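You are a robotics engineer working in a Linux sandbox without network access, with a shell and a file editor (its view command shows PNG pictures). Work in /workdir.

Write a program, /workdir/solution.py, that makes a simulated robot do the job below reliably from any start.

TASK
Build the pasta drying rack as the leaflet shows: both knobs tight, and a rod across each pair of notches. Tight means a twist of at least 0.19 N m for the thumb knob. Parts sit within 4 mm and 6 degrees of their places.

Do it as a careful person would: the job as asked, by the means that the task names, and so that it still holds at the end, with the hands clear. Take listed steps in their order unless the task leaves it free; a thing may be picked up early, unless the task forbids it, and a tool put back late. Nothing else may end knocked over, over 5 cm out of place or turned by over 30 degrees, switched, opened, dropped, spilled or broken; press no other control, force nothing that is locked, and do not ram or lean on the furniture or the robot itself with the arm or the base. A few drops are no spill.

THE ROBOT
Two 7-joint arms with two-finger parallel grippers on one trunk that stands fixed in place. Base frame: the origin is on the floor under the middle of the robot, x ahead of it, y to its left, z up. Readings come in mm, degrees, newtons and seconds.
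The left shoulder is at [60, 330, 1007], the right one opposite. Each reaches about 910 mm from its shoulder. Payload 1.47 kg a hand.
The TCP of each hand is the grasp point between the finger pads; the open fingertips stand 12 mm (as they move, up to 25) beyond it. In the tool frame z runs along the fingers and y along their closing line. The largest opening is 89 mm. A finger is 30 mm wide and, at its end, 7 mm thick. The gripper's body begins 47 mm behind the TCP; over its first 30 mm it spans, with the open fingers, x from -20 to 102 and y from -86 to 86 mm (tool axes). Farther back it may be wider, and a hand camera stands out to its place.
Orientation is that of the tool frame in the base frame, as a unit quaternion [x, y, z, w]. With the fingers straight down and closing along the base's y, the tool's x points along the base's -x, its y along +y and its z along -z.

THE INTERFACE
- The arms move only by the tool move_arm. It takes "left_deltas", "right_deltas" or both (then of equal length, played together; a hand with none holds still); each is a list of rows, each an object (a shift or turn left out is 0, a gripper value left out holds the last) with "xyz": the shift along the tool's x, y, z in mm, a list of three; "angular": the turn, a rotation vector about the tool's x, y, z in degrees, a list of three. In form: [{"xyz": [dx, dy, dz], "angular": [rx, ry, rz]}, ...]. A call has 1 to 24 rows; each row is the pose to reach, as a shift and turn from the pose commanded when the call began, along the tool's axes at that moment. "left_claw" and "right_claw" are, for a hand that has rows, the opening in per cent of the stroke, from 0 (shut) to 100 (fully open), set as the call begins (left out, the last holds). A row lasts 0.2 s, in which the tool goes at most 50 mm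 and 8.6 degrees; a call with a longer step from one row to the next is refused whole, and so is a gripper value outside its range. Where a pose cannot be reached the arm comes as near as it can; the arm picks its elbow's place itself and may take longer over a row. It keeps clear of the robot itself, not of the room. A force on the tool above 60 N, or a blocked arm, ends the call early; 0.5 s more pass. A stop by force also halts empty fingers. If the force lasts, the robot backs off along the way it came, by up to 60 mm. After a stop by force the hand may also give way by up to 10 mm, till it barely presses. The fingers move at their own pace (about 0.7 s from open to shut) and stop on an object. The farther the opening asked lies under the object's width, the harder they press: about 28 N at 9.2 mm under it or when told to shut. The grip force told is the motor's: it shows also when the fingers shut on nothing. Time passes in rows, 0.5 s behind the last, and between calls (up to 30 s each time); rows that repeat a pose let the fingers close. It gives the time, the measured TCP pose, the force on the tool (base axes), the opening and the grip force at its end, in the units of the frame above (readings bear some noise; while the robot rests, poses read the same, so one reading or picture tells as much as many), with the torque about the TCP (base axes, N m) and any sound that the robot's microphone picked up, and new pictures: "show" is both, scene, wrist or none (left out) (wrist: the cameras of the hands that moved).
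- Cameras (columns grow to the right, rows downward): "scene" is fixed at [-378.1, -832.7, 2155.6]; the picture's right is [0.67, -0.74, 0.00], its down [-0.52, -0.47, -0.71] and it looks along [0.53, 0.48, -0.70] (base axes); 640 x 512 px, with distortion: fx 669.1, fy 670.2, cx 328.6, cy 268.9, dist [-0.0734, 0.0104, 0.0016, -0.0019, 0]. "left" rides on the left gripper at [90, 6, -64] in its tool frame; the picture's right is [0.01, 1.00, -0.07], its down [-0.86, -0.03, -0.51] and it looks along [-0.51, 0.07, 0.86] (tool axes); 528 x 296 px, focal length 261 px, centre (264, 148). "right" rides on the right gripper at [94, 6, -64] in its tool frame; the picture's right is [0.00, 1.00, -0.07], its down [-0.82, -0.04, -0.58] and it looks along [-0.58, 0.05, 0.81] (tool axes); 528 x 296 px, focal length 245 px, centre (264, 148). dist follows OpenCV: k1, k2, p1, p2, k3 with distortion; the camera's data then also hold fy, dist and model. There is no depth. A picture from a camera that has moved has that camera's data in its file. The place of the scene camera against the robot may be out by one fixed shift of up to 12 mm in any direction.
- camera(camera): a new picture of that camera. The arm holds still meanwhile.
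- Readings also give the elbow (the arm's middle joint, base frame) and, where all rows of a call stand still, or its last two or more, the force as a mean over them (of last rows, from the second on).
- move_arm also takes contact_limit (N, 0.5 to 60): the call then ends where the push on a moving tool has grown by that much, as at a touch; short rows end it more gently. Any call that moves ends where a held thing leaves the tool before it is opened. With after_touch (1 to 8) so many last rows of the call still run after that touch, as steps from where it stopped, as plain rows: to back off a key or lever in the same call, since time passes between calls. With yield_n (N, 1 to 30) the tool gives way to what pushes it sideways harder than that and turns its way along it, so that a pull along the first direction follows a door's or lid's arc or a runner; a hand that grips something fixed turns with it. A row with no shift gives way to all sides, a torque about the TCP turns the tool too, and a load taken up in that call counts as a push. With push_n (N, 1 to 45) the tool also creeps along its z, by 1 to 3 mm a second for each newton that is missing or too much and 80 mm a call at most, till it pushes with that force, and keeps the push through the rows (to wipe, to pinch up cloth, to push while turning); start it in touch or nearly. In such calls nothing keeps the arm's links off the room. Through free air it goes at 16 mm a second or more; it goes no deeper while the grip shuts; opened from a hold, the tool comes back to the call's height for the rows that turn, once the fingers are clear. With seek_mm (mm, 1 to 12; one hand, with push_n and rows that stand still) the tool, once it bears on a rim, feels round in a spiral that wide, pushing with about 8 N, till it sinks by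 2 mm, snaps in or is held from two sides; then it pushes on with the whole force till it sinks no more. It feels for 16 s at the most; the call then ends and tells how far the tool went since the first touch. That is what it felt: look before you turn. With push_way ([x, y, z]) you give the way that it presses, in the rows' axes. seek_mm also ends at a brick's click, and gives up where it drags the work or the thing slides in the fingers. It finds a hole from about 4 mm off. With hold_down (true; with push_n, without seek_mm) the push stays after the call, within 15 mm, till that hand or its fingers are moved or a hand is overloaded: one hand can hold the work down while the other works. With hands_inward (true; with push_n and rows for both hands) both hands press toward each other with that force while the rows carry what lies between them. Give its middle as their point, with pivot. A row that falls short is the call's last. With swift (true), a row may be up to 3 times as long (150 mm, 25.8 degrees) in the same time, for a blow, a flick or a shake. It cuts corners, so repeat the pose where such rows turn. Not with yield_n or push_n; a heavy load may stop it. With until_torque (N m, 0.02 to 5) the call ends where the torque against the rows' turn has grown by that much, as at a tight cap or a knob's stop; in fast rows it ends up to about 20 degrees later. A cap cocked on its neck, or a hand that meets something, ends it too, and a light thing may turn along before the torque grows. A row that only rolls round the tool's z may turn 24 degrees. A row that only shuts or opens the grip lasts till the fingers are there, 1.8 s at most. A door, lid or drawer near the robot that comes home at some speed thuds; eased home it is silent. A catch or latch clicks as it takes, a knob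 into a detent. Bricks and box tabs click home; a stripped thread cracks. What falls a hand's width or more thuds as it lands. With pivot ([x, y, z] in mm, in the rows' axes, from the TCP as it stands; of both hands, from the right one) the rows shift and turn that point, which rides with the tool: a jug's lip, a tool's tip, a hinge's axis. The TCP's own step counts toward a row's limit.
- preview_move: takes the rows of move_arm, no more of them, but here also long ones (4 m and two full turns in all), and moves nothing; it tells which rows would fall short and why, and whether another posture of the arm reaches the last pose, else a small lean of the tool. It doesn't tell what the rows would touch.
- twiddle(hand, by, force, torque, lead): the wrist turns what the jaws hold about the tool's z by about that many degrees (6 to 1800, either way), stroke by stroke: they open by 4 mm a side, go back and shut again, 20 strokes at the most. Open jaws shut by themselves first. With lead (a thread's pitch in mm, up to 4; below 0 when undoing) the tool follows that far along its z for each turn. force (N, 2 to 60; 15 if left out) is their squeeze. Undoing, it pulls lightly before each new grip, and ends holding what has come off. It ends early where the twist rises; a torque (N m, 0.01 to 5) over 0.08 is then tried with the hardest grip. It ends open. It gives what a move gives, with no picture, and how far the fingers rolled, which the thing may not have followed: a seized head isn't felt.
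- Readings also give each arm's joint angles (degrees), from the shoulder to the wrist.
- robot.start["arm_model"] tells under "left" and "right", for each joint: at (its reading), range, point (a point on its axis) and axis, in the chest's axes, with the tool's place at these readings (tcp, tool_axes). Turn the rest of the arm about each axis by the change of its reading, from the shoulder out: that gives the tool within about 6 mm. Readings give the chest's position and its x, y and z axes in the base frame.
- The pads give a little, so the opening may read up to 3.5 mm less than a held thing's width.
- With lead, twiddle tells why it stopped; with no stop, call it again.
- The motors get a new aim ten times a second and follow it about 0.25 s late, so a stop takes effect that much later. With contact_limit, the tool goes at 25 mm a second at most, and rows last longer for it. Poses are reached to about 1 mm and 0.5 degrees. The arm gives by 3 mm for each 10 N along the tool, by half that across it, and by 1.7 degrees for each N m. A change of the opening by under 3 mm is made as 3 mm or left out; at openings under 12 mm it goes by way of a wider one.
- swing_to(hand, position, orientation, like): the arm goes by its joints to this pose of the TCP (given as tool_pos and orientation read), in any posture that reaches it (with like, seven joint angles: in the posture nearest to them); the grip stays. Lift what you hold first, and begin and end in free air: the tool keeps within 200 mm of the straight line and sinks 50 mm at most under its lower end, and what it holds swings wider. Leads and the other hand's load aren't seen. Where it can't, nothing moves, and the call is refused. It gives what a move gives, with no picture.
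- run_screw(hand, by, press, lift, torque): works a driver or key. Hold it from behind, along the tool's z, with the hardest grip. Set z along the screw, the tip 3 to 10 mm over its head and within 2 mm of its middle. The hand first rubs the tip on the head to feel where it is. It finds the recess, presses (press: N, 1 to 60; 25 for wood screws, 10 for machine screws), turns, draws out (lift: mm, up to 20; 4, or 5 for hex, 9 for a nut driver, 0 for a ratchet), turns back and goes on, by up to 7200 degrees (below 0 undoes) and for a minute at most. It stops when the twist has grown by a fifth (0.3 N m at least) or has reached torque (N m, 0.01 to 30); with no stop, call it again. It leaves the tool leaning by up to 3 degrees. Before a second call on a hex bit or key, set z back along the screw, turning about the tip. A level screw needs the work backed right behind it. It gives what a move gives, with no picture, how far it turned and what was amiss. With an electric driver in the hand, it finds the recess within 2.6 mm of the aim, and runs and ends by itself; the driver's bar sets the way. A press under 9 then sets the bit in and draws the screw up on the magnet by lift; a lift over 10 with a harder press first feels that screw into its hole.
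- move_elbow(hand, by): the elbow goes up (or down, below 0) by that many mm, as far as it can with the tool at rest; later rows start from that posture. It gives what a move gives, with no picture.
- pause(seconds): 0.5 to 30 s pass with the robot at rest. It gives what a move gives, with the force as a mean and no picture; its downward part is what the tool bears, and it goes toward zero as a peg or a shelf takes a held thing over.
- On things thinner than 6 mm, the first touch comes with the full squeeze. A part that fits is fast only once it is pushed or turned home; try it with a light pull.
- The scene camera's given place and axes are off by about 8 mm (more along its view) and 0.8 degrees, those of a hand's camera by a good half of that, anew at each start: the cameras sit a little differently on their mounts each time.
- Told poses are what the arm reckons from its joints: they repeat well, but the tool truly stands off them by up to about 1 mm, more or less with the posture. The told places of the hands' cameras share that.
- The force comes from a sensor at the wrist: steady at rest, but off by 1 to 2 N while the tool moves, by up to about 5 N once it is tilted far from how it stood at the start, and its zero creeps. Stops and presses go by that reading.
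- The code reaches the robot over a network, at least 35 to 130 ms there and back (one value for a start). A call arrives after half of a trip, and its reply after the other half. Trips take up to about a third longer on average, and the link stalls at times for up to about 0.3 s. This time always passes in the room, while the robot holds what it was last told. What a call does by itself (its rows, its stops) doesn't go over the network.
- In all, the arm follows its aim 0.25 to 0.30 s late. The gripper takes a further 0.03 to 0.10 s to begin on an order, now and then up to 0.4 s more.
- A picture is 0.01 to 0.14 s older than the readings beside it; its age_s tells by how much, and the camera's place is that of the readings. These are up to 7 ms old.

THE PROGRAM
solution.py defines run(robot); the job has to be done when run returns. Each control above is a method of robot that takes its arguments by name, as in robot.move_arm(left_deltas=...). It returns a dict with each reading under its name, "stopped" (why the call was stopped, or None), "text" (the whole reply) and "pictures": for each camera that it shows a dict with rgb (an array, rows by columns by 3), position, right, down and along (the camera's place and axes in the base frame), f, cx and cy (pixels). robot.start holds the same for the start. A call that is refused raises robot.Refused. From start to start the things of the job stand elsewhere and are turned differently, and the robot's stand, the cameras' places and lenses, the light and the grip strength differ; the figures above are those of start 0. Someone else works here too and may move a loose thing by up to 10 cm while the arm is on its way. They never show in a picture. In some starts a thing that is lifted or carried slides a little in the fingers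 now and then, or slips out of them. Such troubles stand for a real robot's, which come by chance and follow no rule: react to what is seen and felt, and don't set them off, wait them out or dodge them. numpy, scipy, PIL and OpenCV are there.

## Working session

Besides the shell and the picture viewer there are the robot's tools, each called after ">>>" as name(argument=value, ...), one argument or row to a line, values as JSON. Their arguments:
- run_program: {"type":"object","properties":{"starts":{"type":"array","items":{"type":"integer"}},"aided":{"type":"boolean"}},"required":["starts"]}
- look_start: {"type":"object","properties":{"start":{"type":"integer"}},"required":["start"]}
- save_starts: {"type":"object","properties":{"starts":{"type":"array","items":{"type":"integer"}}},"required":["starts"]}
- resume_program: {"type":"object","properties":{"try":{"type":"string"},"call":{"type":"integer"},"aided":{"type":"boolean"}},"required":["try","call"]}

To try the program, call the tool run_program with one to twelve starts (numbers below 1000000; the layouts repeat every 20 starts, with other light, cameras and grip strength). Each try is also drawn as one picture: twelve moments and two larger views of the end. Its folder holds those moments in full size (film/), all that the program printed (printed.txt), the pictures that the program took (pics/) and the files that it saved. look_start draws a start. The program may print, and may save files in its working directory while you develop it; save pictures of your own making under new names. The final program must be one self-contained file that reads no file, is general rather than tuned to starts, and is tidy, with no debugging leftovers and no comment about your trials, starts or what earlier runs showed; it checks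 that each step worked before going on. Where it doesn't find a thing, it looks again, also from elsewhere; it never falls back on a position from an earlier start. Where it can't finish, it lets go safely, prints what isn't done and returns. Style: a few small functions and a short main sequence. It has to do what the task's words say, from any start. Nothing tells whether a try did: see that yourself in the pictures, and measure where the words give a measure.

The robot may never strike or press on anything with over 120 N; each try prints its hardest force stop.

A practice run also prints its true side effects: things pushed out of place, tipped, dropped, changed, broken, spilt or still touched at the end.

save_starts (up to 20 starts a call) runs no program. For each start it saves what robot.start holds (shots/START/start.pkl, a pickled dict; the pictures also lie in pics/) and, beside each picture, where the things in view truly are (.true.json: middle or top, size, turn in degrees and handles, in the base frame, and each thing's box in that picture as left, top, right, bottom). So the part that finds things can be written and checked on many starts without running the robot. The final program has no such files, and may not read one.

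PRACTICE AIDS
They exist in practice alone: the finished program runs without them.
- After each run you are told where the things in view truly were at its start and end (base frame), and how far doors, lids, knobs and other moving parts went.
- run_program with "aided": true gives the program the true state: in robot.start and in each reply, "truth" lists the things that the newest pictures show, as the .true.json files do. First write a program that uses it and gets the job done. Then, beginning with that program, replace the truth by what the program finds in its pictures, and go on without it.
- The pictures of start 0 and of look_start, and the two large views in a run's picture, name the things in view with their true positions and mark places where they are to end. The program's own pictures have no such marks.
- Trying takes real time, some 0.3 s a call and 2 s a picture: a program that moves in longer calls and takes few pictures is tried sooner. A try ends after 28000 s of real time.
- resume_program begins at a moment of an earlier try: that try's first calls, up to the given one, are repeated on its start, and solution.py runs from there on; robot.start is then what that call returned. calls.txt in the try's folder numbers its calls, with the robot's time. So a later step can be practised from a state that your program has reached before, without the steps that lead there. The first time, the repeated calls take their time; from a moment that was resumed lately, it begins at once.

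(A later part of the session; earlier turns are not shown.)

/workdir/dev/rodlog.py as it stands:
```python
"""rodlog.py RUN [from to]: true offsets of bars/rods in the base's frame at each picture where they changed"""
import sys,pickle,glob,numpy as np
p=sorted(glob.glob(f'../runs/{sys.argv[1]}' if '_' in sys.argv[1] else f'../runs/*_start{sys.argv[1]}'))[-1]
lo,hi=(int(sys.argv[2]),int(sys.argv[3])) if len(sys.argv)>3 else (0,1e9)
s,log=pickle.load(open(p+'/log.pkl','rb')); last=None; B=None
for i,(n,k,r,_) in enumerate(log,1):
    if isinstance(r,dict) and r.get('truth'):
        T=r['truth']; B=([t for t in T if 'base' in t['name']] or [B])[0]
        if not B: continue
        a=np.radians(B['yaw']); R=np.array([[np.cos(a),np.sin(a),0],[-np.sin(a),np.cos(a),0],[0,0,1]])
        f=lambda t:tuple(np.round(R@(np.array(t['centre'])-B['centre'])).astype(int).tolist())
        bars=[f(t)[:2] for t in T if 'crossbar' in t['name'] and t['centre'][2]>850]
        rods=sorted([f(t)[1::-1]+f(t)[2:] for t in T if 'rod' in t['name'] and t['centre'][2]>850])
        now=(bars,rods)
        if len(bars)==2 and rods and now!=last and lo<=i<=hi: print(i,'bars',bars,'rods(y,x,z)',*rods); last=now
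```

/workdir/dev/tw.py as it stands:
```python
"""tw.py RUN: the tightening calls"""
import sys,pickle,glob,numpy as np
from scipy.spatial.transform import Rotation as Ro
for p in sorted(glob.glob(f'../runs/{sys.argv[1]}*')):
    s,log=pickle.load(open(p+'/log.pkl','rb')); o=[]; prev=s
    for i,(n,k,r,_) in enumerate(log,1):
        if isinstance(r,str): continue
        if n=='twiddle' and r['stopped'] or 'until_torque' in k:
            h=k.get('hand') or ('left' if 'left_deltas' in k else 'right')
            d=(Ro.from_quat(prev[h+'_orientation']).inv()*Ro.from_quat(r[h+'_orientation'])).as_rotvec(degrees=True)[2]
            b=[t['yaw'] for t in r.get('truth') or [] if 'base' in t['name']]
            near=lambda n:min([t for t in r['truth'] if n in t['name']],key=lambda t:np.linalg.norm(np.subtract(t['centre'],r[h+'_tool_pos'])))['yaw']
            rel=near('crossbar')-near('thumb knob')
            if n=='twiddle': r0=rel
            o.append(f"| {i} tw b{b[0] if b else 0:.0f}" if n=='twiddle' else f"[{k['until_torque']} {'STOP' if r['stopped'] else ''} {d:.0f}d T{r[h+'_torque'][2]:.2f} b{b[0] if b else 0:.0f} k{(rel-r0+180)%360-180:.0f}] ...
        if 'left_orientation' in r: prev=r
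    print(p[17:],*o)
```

>>> run_program(
  starts=[282,283,261,262,263,264,265,266,268,269,270,271],
  aided=true,
)

```text
start 282: the program ran to its end; ended at 1411 s after 619 calls; force stops 0; side effects: none; picture: runs/040_start282/film.png
truly, at the start (base frame, mm): green marble base middle [443.0, 119.0, 762.0], turned -100.0 degrees; rack post middle [453.0, 534.0, 862.0], turned 93.0 degrees; notched crossbar middle [263.0, 450.0, 767.0], turned -87.0 degrees; rack post middle [460.0, 408.0, 862.0], turned -87.0 degrees; notched crossbar middle [324.0, 454.0, 767.0], turned -87.0 degrees; drying rod middle [393.0, -296.0, 773.0], turned 36.0 degrees; drying rod middle [423.0, -275.0, 773.0], turned 36.0 degrees; drying rod middle [453.0, -253.0, 773.0], turned 36.0 degrees; drying rod middle [483.0, -232.0, 773.0], turned 36.0 degrees; drying rod middle [514.0, -210.0, 773.0], turned -144.0 degrees; drying rod middle [544.0, -189.0, 773.0], turned -144.0 degrees; thumb knob middle [399.0, 342.0, 766.0], turned -126.0 degrees; thumb knob middle [547.0, 552.0, 757.0], turned -43.0 degrees; pasta rack leaflet middle [681.0, 266.0, 875.0], turned -90.0 degrees; blue drying mat middle [368.0, 456.0, 760.0], turned -87.0 degrees; purple drying mat middle [469.0, -243.0, 759.0], turned -54.0 degrees
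truly, at the end (base frame, mm): green marble base middle [443.0, 119.0, 762.0], turned -100.0 degrees; rack post middle [460.0, 213.0, 864.0], turned 79.0 degrees; notched crossbar middle [461.0, 212.0, 947.0], turned 170.0 degrees; rack post middle [427.0, 26.0, 864.0], turned -100.0 degrees; notched crossbar middle [426.0, 26.0, 947.0], turned 170.0 degrees; drying rod middle [481.0, 112.0, 953.0], turned 170.0 degrees; drying rod middle [340.0, 139.0, 953.0], turned -10.0 degrees; drying rod middle [513.0, 106.0, 953.0], turned -10.0 degrees; drying rod middle [374.0, 132.0, 953.0], turned 170.0 degrees; drying rod middle [546.0, 99.0, 953.0], turned -10.0 degrees; drying rod middle [407.0, 125.0, 953.0], turned 170.0 degrees; thumb knob middle [460.0, 213.0, 969.0], turned -135.0 degrees; thumb knob middle [427.0, 26.0, 969.0], turned 43.0 degrees; blue drying mat middle [368.0, 456.0, 760.0], turned -87.0 degrees
Setback: a knob is no longer where it was.
The rack is built.

start 283: the program ran to its end; ended at 1244 s after 541 calls; force stops 0; side effects: none; picture: runs/040_start283/film.png
truly, at the start (base frame, mm): green marble base middle [459.0, 46.0, 758.0], turned -134.0 degrees; rack post middle [520.0, 428.0, 852.0], turned 86.0 degrees; notched crossbar middle [330.0, 386.0, 763.0], turned -98.0 degrees; rack post middle [503.0, 311.0, 852.0], turned -98.0 degrees; notched crossbar middle [387.0, 378.0, 763.0], turned -98.0 degrees; drying rod middle [330.0, -283.0, 770.0], turned 175.0 degrees; drying rod middle [370.0, -287.0, 770.0], turned 175.0 degrees; drying rod middle [410.0, -291.0, 770.0], turned 175.0 degrees; drying rod middle [450.0, -294.0, 770.0], turned 175.0 degrees; drying rod middle [488.0, -298.0,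 770.0], turned -5.0 degrees; drying rod middle [528.0, -302.0, 770.0], turned -5.0 degrees; thumb knob middle [473.0, 273.0, 762.0], turned -34.0 degrees; thumb knob middle [417.0, 258.0, 762.0], turned 15.0 degrees; purple drying mat middle [429.0, -292.0, 756.0], turned -95.0 degrees; pasta rack leaflet middle [725.0, 92.0, 885.0], turned -94.0 degrees; blue drying mat middle [428.0, 372.0, 757.0], turned -98.0 degrees
truly, at the end (base frame, mm): green marble base middle [459.0, 46.0, 758.0], turned -134.0 degrees; rack post middle [520.0, 110.0, 854.0], turned 46.0 degrees; notched crossbar middle [520.0, 110.0, 932.0], turned 136.0 degrees; rack post middle [398.0, -18.0, 854.0], turned -134.0 degrees; notched crossbar middle [398.0, -19.0, 932.0], turned 136.0 degrees; drying rod middle [388.0, 112.0, 937.0], turned -44.0 degrees; drying rod middle [411.0, 91.0, 937.0], turned -43.0 degrees; drying rod middle [433.0, 70.0, 937.0], turned -44.0 degrees; drying rod middle [507.0, -1.0, 937.0], turned -44.0 degrees; drying rod middle [529.0, -23.0, 937.0], turned 137.0 degrees; drying rod middle [485.0, 21.0, 937.0], turned 136.0 degrees; thumb knob middle [520.0, 110.0, 953.0], turned 140.0 degrees; thumb knob middle [398.0, -18.0, 953.0], turned 129.0 degrees; blue drying mat middle [428.0, 372.0, 757.0], turned -98.0 degrees; purple drying mat middle [429.0, -292.0, 756.0], turned -95.0 degrees
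The rack is built.

start 261: the program ran to its end; ended at 1507 s after 720 calls; force stops 0; side effects: none; picture: runs/040_start261/film.png
truly, at the start (base frame, mm): green marble base middle [574.0, 107.0, 762.0], turned -33.0 degrees; rack post middle [680.0, 495.0, 864.0], turned 84.0 degrees; notched crossbar middle [479.0, 431.0, 767.0], turned -93.0 degrees; rack post middle [673.0, 367.0, 864.0], turned -93.0 degrees; notched crossbar middle [540.0, 427.0, 767.0], turned -93.0 degrees; drying rod middle [467.0, -222.0, 771.0], turned 165.0 degrees; drying rod middle [505.0, -232.0, 771.0], turned 165.0 degrees; drying rod middle [542.0, -243.0, 771.0], turned -15.0 degrees; drying rod middle [581.0, -253.0, 771.0], turned -15.0 degrees; drying rod middle [620.0, -264.0, 771.0], turned -15.0 degrees; drying rod middle [658.0, -275.0, 771.0], turned -15.0 degrees; thumb knob middle [660.0, 297.0, 766.0], turned -71.0 degrees; thumb knob middle [612.0, 319.0, 766.0], turned 30.0 degrees; blue drying mat middle [585.0, 425.0, 760.0], turned -93.0 degrees; purple drying mat middle [562.0, -248.0, 758.0], turned -105.0 degrees
truly, at the end (base frame, mm): green marble base middle [574.0, 107.0, 762.0], turned -33.0 degrees; rack post middle [493.0, 160.0, 866.0], turned 57.0 degrees; notched crossbar middle [493.0, 160.0, 951.0], turned -124.0 degrees; rack post middle [654.0, 53.0, 866.0], turned -123.0 degrees; notched crossbar middle [655.0, 53.0, 951.0], turned -124.0 degrees; drying rod middle [552.0, 75.0, 956.0], turned 57.0 degrees; drying rod middle [633.0, 196.0, 956.0], turned 56.0 degrees; drying rod middle [532.0, 47.0, 956.0], turned -123.0 degrees; drying rod middle [614.0, 168.0, 956.0], turned 57.0 degrees; drying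 rod middle [513.0, 19.0, 956.0], turned -123.0 degrees; drying rod middle [594.0, 140.0, 956.0], turned -123.0 degrees; thumb knob middle [654.0, 53.0, 973.0], turned 164.0 degrees; thumb knob middle [493.0, 160.0, 973.0], turned -5.0 degrees
Setback: a rod does not go in.
Setback: a rod does not go in.
The rack is built.

start 262: the program ran to its end; ended at 1428 s after 600 calls; force stops 0; side effects: none; picture: runs/040_start262/film.png
truly, at the start (base frame, mm): green marble base middle [443.0, 119.0, 762.0], turned -100.0 degrees; rack post middle [453.0, 534.0, 862.0], turned 93.0 degrees; notched crossbar middle [263.0, 450.0, 767.0], turned -87.0 degrees; rack post middle [460.0, 408.0, 862.0], turned -87.0 degrees; notched crossbar middle [324.0, 454.0, 767.0], turned -87.0 degrees; drying rod middle [393.0, -296.0, 773.0], turned 36.0 degrees; drying rod middle [423.0, -275.0, 773.0], turned 36.0 degrees; drying rod middle [453.0, -253.0, 773.0], turned 36.0 degrees; drying rod middle [483.0, -232.0, 773.0], turned 36.0 degrees; drying rod middle [514.0, -210.0, 773.0], turned -144.0 degrees; drying rod middle [544.0, -189.0, 773.0], turned -144.0 degrees; thumb knob middle [399.0, 342.0, 766.0], turned -126.0 degrees; thumb knob middle [545.0, 563.0, 757.0], turned -37.0 degrees; purple drying mat middle [469.0, -243.0, 759.0], turned -54.0 degrees; pasta rack leaflet middle [681.0, 266.0, 875.0], turned -90.0 degrees; blue drying mat middle [368.0, 456.0, 760.0], turned -87.0 degrees
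truly, at the end (base frame, mm): green marble base middle [443.0, 119.0, 762.0], turned -100.0 degrees; rack post middle [460.0, 212.0, 864.0], turned 79.0 degrees; notched crossbar middle [460.0, 212.0, 947.0], turned 170.0 degrees; rack post middle [426.0, 27.0, 864.0], turned -100.0 degrees; notched crossbar middle [426.0, 27.0, 947.0], turned 169.0 degrees; drying rod middle [480.0, 113.0, 953.0], turned 169.0 degrees; drying rod middle [340.0, 138.0, 953.0], turned 170.0 degrees; drying rod middle [513.0, 106.0, 953.0], turned 170.0 degrees; drying rod middle [373.0, 131.0, 953.0], turned 170.0 degrees; drying rod middle [545.0, 99.0, 953.0], turned -10.0 degrees; drying rod middle [406.0, 126.0, 953.0], turned 170.0 degrees; thumb knob middle [426.0, 27.0, 969.0], turned -139.0 degrees; thumb knob middle [460.0, 212.0, 969.0], turned -173.0 degrees; blue drying mat middle [368.0, 456.0, 760.0], turned -87.0 degrees
Setback: a knob is no longer where it was.
The rack is built.

start 263: the program ran to its end; ended at 1243 s after 537 calls; force stops 0; side effects: none; picture: runs/040_start263/film.png
truly, at the start (base frame, mm): green marble base middle [459.0, 46.0, 758.0], turned -134.0 degrees; rack post middle [520.0, 428.0, 852.0], turned 86.0 degrees; notched crossbar middle [330.0, 386.0, 763.0], turned -98.0 degrees; rack post middle [503.0, 311.0, 852.0], turned -98.0 degrees; notched crossbar middle [387.0, 378.0, 763.0], turned -98.0 degrees; drying rod middle [330.0, -283.0, 770.0], turned 175.0 degrees; drying rod middle [370.0, -287.0, 770.0], turned 175.0 degrees; drying rod middle [410.0, -291.0, 770.0], turned 175.0 degrees; drying rod middle [450.0, -294.0, 770.0], turned 175.0 degrees; drying rod middle [488.0, -298.0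, 770.0], turned -5.0 degrees; drying rod middle [528.0, -302.0, 770.0], turned -5.0 degrees; thumb knob middle [473.0, 273.0, 762.0], turned -34.0 degrees; thumb knob middle [417.0, 258.0, 762.0], turned 15.0 degrees; purple drying mat middle [429.0, -292.0, 756.0], turned -95.0 degrees; blue drying mat middle [428.0, 372.0, 757.0], turned -98.0 degrees; pasta rack leaflet middle [725.0, 92.0, 885.0], turned -94.0 degrees
truly, at the end (base frame, mm): green marble base middle [459.0, 46.0, 758.0], turned -134.0 degrees; rack post middle [521.0, 111.0, 854.0], turned 46.0 degrees; notched crossbar middle [521.0, 111.0, 932.0], turned 136.0 degrees; rack post middle [398.0, -18.0, 854.0], turned -133.0 degrees; notched crossbar middle [399.0, -18.0, 932.0], turned 136.0 degrees; drying rod middle [389.0, 114.0, 937.0], turned -43.0 degrees; drying rod middle [412.0, 93.0, 937.0], turned -43.0 degrees; drying rod middle [434.0, 71.0, 937.0], turned 137.0 degrees; drying rod middle [486.0, 23.0, 937.0], turned -44.0 degrees; drying rod middle [508.0, 1.0, 937.0], turned 137.0 degrees; drying rod middle [531.0, -21.0, 937.0], turned 137.0 degrees; thumb knob middle [521.0, 111.0, 953.0], turned 142.0 degrees; thumb knob middle [398.0, -18.0, 953.0], turned 124.0 degrees; blue drying mat middle [428.0, 372.0, 757.0], turned -98.0 degrees; purple drying mat middle [429.0, -292.0, 756.0], turned -95.0 degrees
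The rack is built.

start 264: the program ran to its end; ended at 1147 s after 509 calls; force stops 0; side effects: none; picture: runs/040_start264/film.png
truly, at the start (base frame, mm): green marble base middle [410.0, 37.0, 753.0], turned 165.0 degrees; rack post middle [547.0, 420.0, 846.0], turned 85.0 degrees; notched crossbar middle [309.0, 459.0, 750.0], turned -101.0 degrees; rack post middle [537.0, 303.0, 846.0], turned -95.0 degrees; notched crossbar middle [418.0, 362.0, 758.0], turned -95.0 degrees; drying rod middle [319.0, -241.0, 763.0], turned 8.0 degrees; drying rod middle [358.0, -235.0, 763.0], turned 8.0 degrees; drying rod middle [399.0, -229.0, 763.0], turned -172.0 degrees; drying rod middle [438.0, -223.0, 763.0], turned -172.0 degrees; drying rod middle [477.0, -218.0, 763.0], turned -172.0 degrees; drying rod middle [517.0, -212.0, 763.0], turned -172.0 degrees; thumb knob middle [576.0, 218.0, 750.0], turned -146.0 degrees; thumb knob middle [366.0, 255.0, 757.0], turned -67.0 degrees; blue drying mat middle [459.0, 359.0, 751.0], turned -95.0 degrees; purple drying mat middle [418.0, -226.0, 750.0], turned -82.0 degrees; pasta rack leaflet middle [713.0, -11.0, 877.0], turned -94.0 degrees
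truly, at the end (base frame, mm): green marble base middle [410.0, 37.0, 753.0], turned 165.0 degrees; rack post middle [325.0, 60.0, 848.0], turned 76.0 degrees; notched crossbar middle [325.0, 60.0, 925.0], turned 75.0 degrees; rack post middle [495.0, 15.0, 848.0], turned -105.0 degrees; notched crossbar middle [495.0, 15.0, 925.0], turned 75.0 degrees; drying rod middle [418.0, 72.0, 930.0], turned 75.0 degrees; drying rod middle [385.0, -56.0, 930.0], turned 75.0 degrees; drying rod middle [393.0, -26.0, 930.0], turned -105.0 degrees; drying rod middle [401.0, 4.0, 930.0], turned -105.0 degrees; drying rod middle [435.0, 132.0, 930.0], turned -105.0 degrees; drying rod middle [428.0, 101.0, 930.0], turned -105.0 degrees; thumb knob middle [495.0, 15.0, 946.0], turned -119.0 degrees; thumb knob middle [325.0, 60.0, 946.0], turned -103.0 degrees; blue drying mat middle [459.0, 359.0, 751.0], turned -95.0 degrees
The rack is built.

start 265: the program ran to its end; ended at 1227 s after 551 calls; force stops 0; side effects: none; picture: runs/040_start265/film.png
truly, at the start (base frame, mm): green marble base middle [414.0, 13.0, 744.0], turned -88.0 degrees; rack post middle [485.0, 380.0, 836.0], turned 93.0 degrees; notched crossbar middle [311.0, 302.0, 749.0], turned -87.0 degrees; rack post middle [492.0, 265.0, 836.0], turned -87.0 degrees; notched crossbar middle [367.0, 305.0, 749.0], turned -87.0 degrees; drying rod middle [331.0, -279.0, 754.0], turned 0.0 degrees; drying rod middle [372.0, -280.0, 754.0], turned 0.0 degrees; drying rod middle [415.0, -280.0, 754.0], turned 180.0 degrees; drying rod middle [456.0, -280.0, 754.0], turned 180.0 degrees; drying rod middle [497.0, -280.0, 754.0], turned 180.0 degrees; drying rod middle [538.0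, -280.0, 754.0], turned 180.0 degrees; thumb knob middle [554.0, 280.0, 744.0], turned 85.0 degrees; thumb knob middle [521.0, 316.0, 748.0], turned -116.0 degrees; blue drying mat middle [407.0, 308.0, 742.0], turned -87.0 degrees; purple drying mat middle [435.0, -280.0, 741.0], turned -90.0 degrees; pasta rack leaflet middle [692.0, -69.0, 857.0], turned -92.0 degrees
truly, at the end (base frame, mm): green marble base middle [414.0, 13.0, 744.0], turned -88.0 degrees; rack post middle [411.0, 100.0, 838.0], turned 92.0 degrees; notched crossbar middle [412.0, 100.0, 915.0], turned -179.0 degrees; rack post middle [417.0, -74.0, 838.0], turned -178.0 degrees; notched crossbar middle [417.0, -74.0, 915.0], turned -179.0 degrees; drying rod middle [349.0, 11.0, 920.0], turned -178.0 degrees; drying rod middle [380.0, 12.0, 920.0], turned -178.0 degrees; drying rod middle [318.0, 10.0, 920.0], turned 2.0 degrees; drying rod middle [480.0, 15.0, 920.0], turned 2.0 degrees; drying rod middle [511.0, 15.0, 920.0], turned 2.0 degrees; drying rod middle [449.0, 14.0, 920.0], turned 2.0 degrees; thumb knob middle [411.0, 101.0, 935.0], turned -22.0 degrees; thumb knob middle [417.0, -74.0, 935.0], turned 146.0 degrees; blue drying mat middle [407.0, 308.0, 742.0], turned -87.0 degrees
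The rack is built.

start 266: the program ran to its end; ended at 1290 s after 522 calls; force stops 0; side effects: none; picture: runs/040_start266/film.png
truly, at the start (base frame, mm): green marble base middle [533.0, 104.0, 759.0], turned -173.0 degrees; rack post middle [598.0, 408.0, 849.0], turned 86.0 degrees; notched crossbar middle [420.0, 354.0, 764.0], turned -94.0 degrees; rack post middle [590.0, 295.0, 849.0], turned -94.0 degrees; notched crossbar middle [474.0, 350.0, 764.0], turned -94.0 degrees; drying rod middle [413.0, -322.0, 768.0], turned 11.0 degrees; drying rod middle [449.0, -315.0, 768.0], turned 11.0 degrees; drying rod middle [487.0, -308.0, 768.0], turned -169.0 degrees; drying rod middle [524.0, -301.0, 768.0], turned -169.0 degrees; drying rod middle [560.0, -294.0, 768.0], turned -169.0 degrees; drying rod middle [596.0, -288.0, 768.0], turned -169.0 degrees; thumb knob middle [663.0, 287.0, 755.0], turned 14.0 degrees; thumb knob middle [661.0, 242.0, 755.0], turned 102.0 degrees; purple drying mat middle [505.0, -305.0, 756.0], turned -79.0 degrees; blue drying mat middle [513.0, 348.0, 757.0], turned -94.0 degrees
truly, at the end (base frame, mm): green marble base middle [533.0, 104.0, 759.0], turned -173.0 degrees; rack post middle [449.0, 94.0, 851.0], turned 97.0 degrees; notched crossbar middle [448.0, 94.0, 926.0], turned 97.0 degrees; rack post middle [617.0, 114.0, 851.0], turned -83.0 degrees; notched crossbar middle [618.0, 114.0, 926.0], turned 97.0 degrees; drying rod middle [529.0, 137.0, 930.0], turned 97.0 degrees; drying rod middle [545.0, 10.0, 930.0], turned 97.0 degrees; drying rod middle [526.0, 167.0, 930.0], turned -83.0 degrees; drying rod middle [541.0, 41.0, 930.0], turned -83.0 degrees; drying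 rod middle [522.0, 197.0, 930.0], turned 97.0 degrees; drying rod middle [538.0, 71.0, 930.0], turned -83.0 degrees; thumb knob middle [618.0, 114.0, 945.0], turned -152.0 degrees; thumb knob middle [449.0, 94.0, 945.0], turned -74.0 degrees
The rack is built.

start 268: the program ran to its end; ended at 1329 s after 574 calls; force stops 0; side effects: none; picture: runs/040_start268/film.png
truly, at the start (base frame, mm): green marble base middle [591.0, 118.0, 753.0], turned -170.0 degrees; rack post middle [639.0, 482.0, 852.0], turned 11.0 degrees; notched crossbar middle [455.0, 394.0, 758.0], turned -85.0 degrees; rack post middle [649.0, 359.0, 852.0], turned -85.0 degrees; notched crossbar middle [515.0, 399.0, 758.0], turned -85.0 degrees; drying rod middle [521.0, -282.0, 762.0], turned 18.0 degrees; drying rod middle [556.0, -271.0, 762.0], turned 18.0 degrees; drying rod middle [593.0, -259.0, 762.0], turned -162.0 degrees; drying rod middle [629.0, -247.0, 762.0], turned -162.0 degrees; drying rod middle [665.0, -236.0, 762.0], turned -162.0 degrees; drying rod middle [700.0, -224.0, 762.0], turned -162.0 degrees; thumb knob middle [747.0, 279.0, 749.0], turned 173.0 degrees; thumb knob middle [593.0, 290.0, 757.0], turned -143.0 degrees; blue drying mat middle [558.0, 403.0, 751.0], turned -85.0 degrees; pasta rack leaflet middle [862.0, 182.0, 870.0], turned -90.0 degrees; purple drying mat middle [611.0, -253.0, 749.0], turned -72.0 degrees
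truly, at the end (base frame, mm): green marble base middle [591.0, 118.0, 753.0], turned -170.0 degrees; rack post middle [499.0, 102.0, 854.0], turned -79.0 degrees; notched crossbar middle [499.0, 102.0, 935.0], turned 100.0 degrees; rack post middle [682.0, 134.0, 854.0], turned -80.0 degrees; notched crossbar middle [682.0, 134.0, 935.0], turned 100.0 degrees; drying rod middle [583.0, 154.0, 941.0], turned 100.0 degrees; drying rod middle [607.0, 17.0, 941.0], turned 100.0 degrees; drying rod middle [578.0, 187.0, 941.0], turned 100.0 degrees; drying rod middle [601.0, 49.0, 941.0], turned -80.0 degrees; drying rod middle [572.0, 219.0, 941.0], turned 100.0 degrees; drying rod middle [595.0, 81.0, 941.0], turned -80.0 degrees; thumb knob middle [499.0, 102.0, 957.0], turned -108.0 degrees; thumb knob middle [682.0, 134.0, 957.0], turned 42.0 degrees
Setback: the fingers do not get round a crossbar.
The rack is built.

start 269: the program ran to its end; ended at 1197 s after 521 calls; force stops 0; side effects: none; picture: runs/040_start269/film.png
truly, at the start (base frame, mm): green marble base middle [584.0, 55.0, 763.0], turned -57.0 degrees; rack post middle [683.0, 423.0, 862.0], turned 84.0 degrees; notched crossbar middle [483.0, 371.0, 768.0], turned -96.0 degrees; rack post middle [669.0, 298.0, 862.0], turned -96.0 degrees; notched crossbar middle [543.0, 364.0, 768.0], turned -96.0 degrees; drying rod middle [444.0, -232.0, 772.0], turned -5.0 degrees; drying rod middle [483.0, -235.0, 772.0], turned -5.0 degrees; drying rod middle [521.0, -238.0, 772.0], turned -5.0 degrees; drying rod middle [560.0, -241.0, 772.0], turned -5.0 degrees; drying rod middle [600.0, -244.0, 772.0], turned 175.0 degrees; drying rod middle [639.0, -247.0, 772.0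], turned 175.0 degrees; thumb knob middle [708.0, 250.0, 767.0], turned 103.0 degrees; thumb knob middle [553.0, 220.0, 760.0], turned 77.0 degrees; purple drying mat middle [542.0, -240.0, 759.0], turned -95.0 degrees
truly, at the end (base frame, mm): green marble base middle [584.0, 55.0, 763.0], turned -57.0 degrees; rack post middle [532.0, 133.0, 864.0], turned 34.0 degrees; notched crossbar middle [532.0, 134.0, 947.0], turned -147.0 degrees; rack post middle [636.0, -24.0, 864.0], turned -146.0 degrees; notched crossbar middle [636.0, -23.0, 947.0], turned -147.0 degrees; drying rod middle [497.0, -3.0, 952.0], turned 33.0 degrees; drying rod middle [525.0, 17.0, 952.0], turned -146.0 degrees; drying rod middle [553.0, 34.0, 952.0], turned -146.0 degrees; drying rod middle [615.0, 75.0, 952.0], turned 34.0 degrees; drying rod middle [642.0, 94.0, 953.0], turned 34.0 degrees; drying rod middle [671.0, 112.0, 952.0], turned 34.0 degrees; thumb knob middle [636.0, -24.0, 969.0], turned 122.0 degrees; thumb knob middle [532.0, 134.0, 969.0], turned 0.0 degrees
The rack is built.

start 270: the program ran to its end; ended at 1178 s after 516 calls; force stops 0; side effects: none; picture: runs/040_start270/film.png
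truly, at the start (base frame, mm): green marble base middle [474.0, 38.0, 745.0], turned 3.0 degrees; rack post middle [549.0, 437.0, 835.0], turned -94.0 degrees; notched crossbar middle [371.0, 381.0, 750.0], turned -93.0 degrees; rack post middle [543.0, 324.0, 835.0], turned -93.0 degrees; notched crossbar middle [425.0, 378.0, 750.0], turned -93.0 degrees; drying rod middle [319.0, -296.0, 754.0], turned -173.0 degrees; drying rod middle [361.0, -291.0, 754.0], turned -173.0 degrees; drying rod middle [404.0, -286.0, 754.0], turned -173.0 degrees; drying rod middle [446.0, -281.0, 754.0], turned -173.0 degrees; drying rod middle [486.0, -277.0, 754.0], turned 7.0 degrees; drying rod middle [529.0, -272.0, 754.0], turned 7.0 degrees; thumb knob middle [545.0, 224.0, 741.0], turned -157.0 degrees; thumb knob middle [576.0, 295.0, 749.0], turned 24.0 degrees; blue drying mat middle [465.0, 376.0, 743.0], turned -93.0 degrees; pasta rack leaflet middle [747.0, 172.0, 865.0], turned -92.0 degrees; purple drying mat middle [424.0, -284.0, 742.0], turned -83.0 degrees
truly, at the end (base frame, mm): green marble base middle [474.0, 38.0, 745.0], turned 3.0 degrees; rack post middle [389.0, 34.0, 837.0], turned -177.0 degrees; notched crossbar middle [389.0, 34.0, 913.0], turned 92.0 degrees; rack post middle [559.0, 42.0, 837.0], turned -87.0 degrees; notched crossbar middle [559.0, 42.0, 913.0], turned 93.0 degrees; drying rod middle [471.0, 72.0, 917.0], turned -88.0 degrees; drying rod middle [478.0, -57.0, 917.0], turned -87.0 degrees; drying rod middle [470.0, 102.0, 917.0], turned -87.0 degrees; drying rod middle [476.0, -26.0, 917.0], turned -88.0 degrees; drying rod middle [469.0, 132.0, 917.0], turned 93.0 degrees; drying rod middle [475.0, 4.0, 917.0], turned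 92.0 degrees; thumb knob middle [389.0, 34.0, 933.0], turned 86.0 degrees; thumb knob middle [559.0, 42.0, 933.0], turned 137.0 degrees; blue drying mat middle [465.0, 376.0, 743.0], turned -93.0 degrees
The rack is built.

start 271: the program ran to its end; ended at 1273 s after 555 calls; force stops 0; side effects: none; picture: runs/040_start271/film.png
truly, at the start (base frame, mm): green marble base middle [432.0, 37.0, 753.0], turned -87.0 degrees; rack post middle [463.0, 423.0, 844.0], turned 94.0 degrees; notched crossbar middle [292.0, 343.0, 758.0], turned -86.0 degrees; rack post middle [472.0, 309.0, 844.0], turned -86.0 degrees; notched crossbar middle [347.0, 347.0, 758.0], turned -86.0 degrees; drying rod middle [354.0, -349.0, 765.0], turned 13.0 degrees; drying rod middle [396.0, -339.0, 765.0], turned 13.0 degrees; drying rod middle [437.0, -329.0, 765.0], turned 13.0 degrees; drying rod middle [479.0, -319.0, 765.0], turned 13.0 degrees; drying rod middle [522.0, -309.0, 765.0], turned -167.0 degrees; drying rod middle [563.0, -299.0, 765.0], turned -167.0 degrees; thumb knob middle [504.0, 350.0, 757.0], turned -126.0 degrees; thumb knob middle [456.0, 252.0, 757.0], turned -45.0 degrees; blue drying mat middle [387.0, 350.0, 751.0], turned -86.0 degrees; pasta rack leaflet middle [709.0, 142.0, 877.0], turned -82.0 degrees; purple drying mat middle [459.0, -324.0, 751.0], turned -77.0 degrees
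truly, at the end (base frame, mm): green marble base middle [432.0, 37.0, 753.0], turned -87.0 degrees; rack post middle [427.0, 123.0, 846.0], turned 93.0 degrees; notched crossbar middle [428.0, 123.0, 922.0], turned 2.0 degrees; rack post middle [437.0, -49.0, 846.0], turned -175.0 degrees; notched crossbar middle [437.0, -49.0, 922.0], turned 2.0 degrees; drying rod middle [466.0, 40.0, 926.0], turned -177.0 degrees; drying rod middle [337.0, 33.0, 926.0], turned -177.0 degrees; drying rod middle [368.0, 35.0, 926.0], turned -177.0 degrees; drying rod middle [398.0, 37.0, 926.0], turned -177.0 degrees; drying rod middle [497.0, 42.0, 926.0], turned 3.0 degrees; drying rod middle [527.0, 42.0, 926.0], turned 3.0 degrees; thumb knob middle [437.0, -49.0, 942.0], turned 152.0 degrees; thumb knob middle [427.0, 123.0, 942.0], turned -76.0 degrees; blue drying mat middle [387.0, 350.0, 751.0], turned -86.0 degrees; purple drying mat middle [459.0, -324.0, 751.0], turned -77.0 degrees
Setback: a crossbar is no longer where it was.
The rack is built.
```

```bash
cd /workdir/dev; python3 chk.py 040; python3 tw.py 040 | cut -c1-200 | head -30; python3 rodlog.py 261 | cut -c1-170 | head -50
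```

```text
040_start261 base moved 0mm 0d | post 1.3mm 0d |sbar 1.5mm 1d |knob 1.3mm 0d | rod 2.7mm 1d
040_start262 base moved 0mm 0d | post 1.1mm 1d |sbar 1.3mm 1d |knob 1.4mm 0d | rod 1.9mm 1d
040_start263 base moved 0mm 0d | post 1.4mm 1d |sbar 1.4mm 0d |knob 1.4mm 0d | rod 2.1mm 1d
040_start264 base moved 0mm 0d | post 0.6mm 1d |sbar 0.8mm 0d |knob 0.6mm 0d | rod 1.6mm 0d
040_start265 base moved 0mm 0d | post 0.3mm 0d |sbar 1.0mm 1d |knob 1.1mm 0d | rod 1.4mm 0d
040_start266 base moved 0mm 0d | post 0.3mm 0d |sbar 0.9mm 0d |knob 1.0mm 0d | rod 1.2mm 0d
040_start268 base moved 0mm 0d | post 1.0mm 1d |sbar 0.8mm 0d |knob 0.8mm 0d | rod 2.6mm 0d
040_start269 base moved 0mm 0d | post 1.0mm 1d |sbar 0.9mm 0d |knob 0.9mm 0d | rod 1.3mm 1d
040_start270 base moved 0mm 0d | post 0.8mm 0d |sbar 0.5mm 1d |knob 0.5mm 0d | rod 1.6mm 1d
040_start271 base moved 0mm 0d | post 0.4mm 2d |sbar 0.8mm 1d |knob 0.4mm 0d | rod 2.0mm 0d
040_start282 base moved 0mm 0d | post 1.2mm 1d |sbar 1.8mm 0d |knob 1.4mm 0d | rod 1.8mm 0d
040_start283 base moved 0mm 0d | post 0.3mm 0d |sbar 1.2mm 0d |knob 0.4mm 0d | rod 2.1mm 1d
261 | 266 tw b-33 [0.22 STOP 5d T0.00 b-33 k1] [0.27 STOP 1d T0.01 b-33 k2] | 338 tw b-33 [0.22 STOP 4d T0.00 b-33 k1] [0.27 STOP 1d T0.00 b-33 k2]
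262 | 315 tw b-100 [0.22 STOP 4d T-0.01 b-100 k1] [0.27 STOP 2d T-0.01 b-100 k3] | 388 tw b-100 [0.22 STOP 8d T0.03 b-100 k4] [0.27 STOP 6d T0.01 b-100 k10]
263 | 259 tw b-134 [0.22 STOP 5d T0.01 b-134 k-1] [0.27 STOP 6d T0.08 b-134 k0] | 331 tw b-134 [0.22 STOP 5d T0.01 b-134 k2] [0.27  7d T0.20 b-134 k1]
264 | 239 tw b165 [0.22 STOP 4d T0.00 b165 k1] [0.27 STOP 2d T0.01 b165 k4] | 297 tw b165 [0.22 STOP 4d T0.00 b165 k1] [0.27 STOP 1d T0.00 b165 k3]
265 | 246 tw b-88 [0.22 STOP 4d T0.01 b-88 k2] [0.27 STOP 2d T0.01 b-88 k4] | 331 tw b-88 [0.22 STOP 6d T0.01 b-88 k1] [0.27 STOP 4d T0.02 b-88 k6]
266 | 249 tw b-173 [0.22 STOP 4d T-0.01 b-173 k2] [0.27 STOP 3d T-0.01 b-173 k5] | 319 tw b-173 [0.22 STOP 4d T-0.01 b-173 k1] [0.27 STOP 2d T-0.01 b-173 k3]
268 | 307 tw b-170 [0.22 STOP 14d T0.06 b-170 k2] [0.27  6d T0.27 b-170 k8] | 368 tw b-170 [0.22 STOP 4d T-0.02 b-170 k2] [0.27 STOP 2d T-0.02 b-170 k4]
269 | 238 tw b-57 [0.22 STOP 4d T-0.01 b-57 k2] [0.27 STOP 1d T-0.01 b-57 k3] | 297 tw b-57 [0.22 STOP 3d T-0.02 b-57 k1] [0.27 STOP 2d T-0.01 b-57 k3]
270 | 253 tw b3 [0.22 STOP 8d T0.07 b3 k5] [0.27  7d T0.23 b3 k9] | 312 tw b3 [0.22 STOP 11d T0.05 b3 k0] [0.27 STOP 6d T0.16 b3 k5]
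271 | 280 tw b-87 [0.22 STOP 5d T0.01 b-87 k0] [0.27  7d T0.22 b-87 k0] | 352 tw b-87 [0.22 STOP 5d T0.00 b-87 k1] [0.27  6d T0.21 b-87 k1]
282 | 254 tw b-100 [0.22 STOP 11d T-0.01 b-100 k0] [0.27  7d T0.22 b-100 k1] | 395 tw b-100 [0.22 STOP 5d T0.01 b-100 k2] [0.27 STOP 2d T0.01 b-100 k4]
283 | 264 tw b-134 [0.22 STOP 5d T0.03 b-134 k2] [0.27 STOP 2d T0.04 b-134 k3] | 336 tw b-134 [0.22 STOP 4d T0.03 b-134 k2] [0.27 STOP 2d T0.02 b-134 k4]
402 bars [(-97, 0), (97, -2)] rods(y,x,z) (-319, 103, 159)
403 bars [(-97, 0), (97, -2)] rods(y,x,z) (-334, 88, 283)
404 bars [(-97, 0), (97, -2)] rods(y,x,z) (-179, 75, 279)
405 bars [(-97, 0), (97, -2)] rods(y,x,z) (-39, -1, 226)
408 bars [(-97, 0), (97, -2)] rods(y,x,z) (-38, 0, 194)
409 bars [(-97, 0), (97, -2)] rods(y,x,z) (-39, -1, 194)
430 bars [(-97, 0), (97, -2)] rods(y,x,z) (-322, 127, 193) (-39, -1, 194)
431 bars [(-97, 0), (97, -2)] rods(y,x,z) (-125, 98, 283) (-39, -1, 194)
432 bars [(-97, 0), (97, -2)] rods(y,x,z) (-39, -1, 194) (37, -18, 376)
433 bars [(-97, 0), (97, -2)] rods(y,x,z) (-39, -1, 194) (106, -1, 227)
434 bars [(-97, 0), (97, -2)] rods(y,x,z) (-39, -1, 194) (106, -1, 226)
435 bars [(-97, 0), (97, -2)] rods(y,x,z) (-39, -1, 194) (106, -1, 227)
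436 bars [(-96, 1), (96, -1)] rods(y,x,z) (-38, -2, 194) (106, -1, 194)
437 bars [(-96, 1), (97, -2)] rods(y,x,z) (-38, 0, 194) (106, -1, 194)
458 bars [(-96, 1), (97, -2)] rods(y,x,z) (-298, 175, 159) (-38, 0, 194) (106, -1, 194)
459 bars [(-96, 1), (97, -2)] rods(y,x,z) (-311, 162, 283) (-38, 0, 194) (106, -1, 194)
460 bars [(-96, 1), (97, -2)] rods(y,x,z) (-73, 0, 227) (-38, 0, 194) (106, -1, 194)
461 bars [(-96, 1), (97, -2)] rods(y,x,z) (-72, -1, 227) (-38, 0, 194) (106, -1, 194)
462 bars [(-96, 1), (97, -2)] rods(y,x,z) (-73, -2, 227) (-38, 0, 194) (106, -1, 194)
463 bars [(-97, 0), (97, 0)] rods(y,x,z) (-72, -1, 194) (-39, -1, 194) (106, -1, 194)
464 bars [(-97, 0), (97, 0)] rods(y,x,z) (-72, -1, 194) (-38, 0, 194) (106, -1, 194)
484 bars [(-97, 0), (97, 0)] rods(y,x,z) (-90, 156, 246) (-72, -1, 194) (-38, 0, 194) (106, -1, 194)
485 bars [(-97, 0), (97, 0)] rods(y,x,z) (-72, -1, 194) (-38, 0, 194) (8, -17, 469) (106, -1, 194)
486 bars [(-97, 0), (97, 0)] rods(y,x,z) (-72, -1, 194) (-38, 0, 194) (72, -1, 226) (106, -1, 194)
488 bars [(-97, 0), (97, 0)] rods(y,x,z) (-72, -1, 194) (-38, 0, 194) (72, 0, 227) (106, -1, 194)
489 bars [(-97, 0), (96, 1)] rods(y,x,z) (-71, -1, 194) (-37, -1, 194) (72, -1, 194) (106, 0, 194)
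490 bars [(-97, 0), (97, 0)] rods(y,x,z) (-72, -1, 194) (-38, 0, 194) (72, 0, 194) (106, -1, 194)
511 bars [(-97, 0), (97, 0)] rods(y,x,z) (-331, 186, 283) (-72, -1, 194) (-38, 0, 194) (72, 0, 194) (106, -1, 194)
512 bars [(-97, 0), (97, 0)] rods(y,x,z) (-106, -2, 228) (-72, -1, 194) (-38, 0, 194) (72, 0, 194) (106, -1, 194)
515 bars [(-96, 1), (97, 0)] rods(y,x,z) (-106, -2, 194) (-72, -1, 194) (-37, -1, 194) (72, -1, 194) (106, 0, 194)
516 bars [(-96, 1), (97, 0)] rods(y,x,z) (-106, -2, 194) (-72, -1, 194) (-38, 0, 194) (72, 0, 194) (106, 0, 194)
536 bars [(-96, 1), (97, 0)] rods(y,x,z) (-275, 279, 123) (-106, -2, 194) (-72, -1, 194) (-38, 0, 194) (72, 0, 194) (106, 0, 194)
537 bars [(-96, 1), (97, 0)] rods(y,x,z) (-106, -2, 194) (-84, 182, 245) (-72, -1, 194) (-38, 0, 194) (72, 0, 194) (106, 0, 194)
538 bars [(-96, 1), (97, 0)] rods(y,x,z) (-106, -2, 194) (-72, -1, 194) (-38, 0, 194) (41, 1, 378) (72, 0, 194) (106, 0, 194)
539 bars [(-96, 1), (97, 0)] rods(y,x,z) (-106, -2, 194) (-72, -1, 194) (-38, 0, 194) (37, 1, 224) (72, 0, 194) (106, 0, 194)
540 bars [(-96, 1), (97, 0)] rods(y,x,z) (-106, -2, 194) (-72, -1, 194) (-38, 0, 194) (37, 1, 226) (72, 0, 194) (106, 0, 194)
541 bars [(-96, 1), (97, 0)] rods(y,x,z) (-106, -2, 194) (-72, -1, 194) (-38, 0, 194) (38, -1, 228) (72, 0, 194) (106, 0, 194)
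542 bars [(-97, 2), (96, -1)] rods(y,x,z) (-106, -2, 194) (-71, -1, 194) (-37, -1, 194) (38, -1, 201) (72, -1, 194) (106, 0, 194)
543 bars [(-96, 1), (97, 0)] rods(y,x,z) (-106, -2, 194) (-72, -1, 194) (-38, 0, 194) (37, 0, 227) (72, 0, 194) (106, 0, 194)
544 bars [(-96, 1), (97, 0)] rods(y,x,z) (-106, -2, 194) (-72, -1, 194) (-38, 0, 194) (30, 0, 226) (72, 0, 194) (106, 0, 194)
545 bars [(-96, -4), (96, -1)] rods(y,x,z) (-109, -2, 193) (-75, -1, 193) (-41, -1, 193) (31, -1, 202) (69, -1, 195) (103, 0, 196)
546 bars [(-96, -5), (97, 0)] rods(y,x,z) (-110, -2, 193) (-75, -1, 193) (-41, -1, 194) (31, -1, 206) (69, 0, 195) (103, 0, 196)
547 bars [(-96, 1), (97, 0)] rods(y,x,z) (-107, -2, 194) (-73, -2, 194) (-38, 0, 194) (37, 1, 206) (72, -1, 194) (106, 0, 194)
548 bars [(-97, 2), (97, 0)] rods(y,x,z) (-106, -2, 194) (-72, -1, 194) (-37, -1, 194) (38, 0, 201) (73, 0, 194) (108, 0, 194)
549 bars [(-96, 1), (97, 0)] rods(y,x,z) (-106, -2, 194) (-72, -1, 194) (-38, 0, 194) (38, 0, 204) (73, 0, 194) (107, 0, 194)
550 bars [(-97, 0), (97, 0)] rods(y,x,z) (-107, -2, 194) (-73, -2, 194) (-39, -1, 194) (36, 0, 204) (72, -1, 194) (106, 0, 194)
551 bars [(-96, 1), (97, 0)] rods(y,x,z) (-107, -1, 194) (-72, -1, 194) (-38, 0, 194) (36, -1, 200) (73, 0, 194) (106, 0, 194)
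552 bars [(-96, 1), (97, 0)] rods(y,x,z) (-107, -2, 194) (-73, -2, 194) (-38, 0, 194) (36, 0, 204) (72, -1, 194) (106, 0, 194)
553 bars [(-96, 2), (97, 0)] rods(y,x,z) (-106, -2, 195) (-71, -1, 194) (-37, -1, 194) (40, 0, 204) (74, 0, 194) (108, 0, 194)
554 bars [(-97, 4), (96, -1)] rods(y,x,z) (-105, -2, 195) (-70, -2, 195) (-37, -1, 194) (40, -1, 200) (74, 0, 193) (108, 0, 193)Exception ignored on flushing sys.stdout:
BrokenPipeError: [Errno 32] Broken pipe
```

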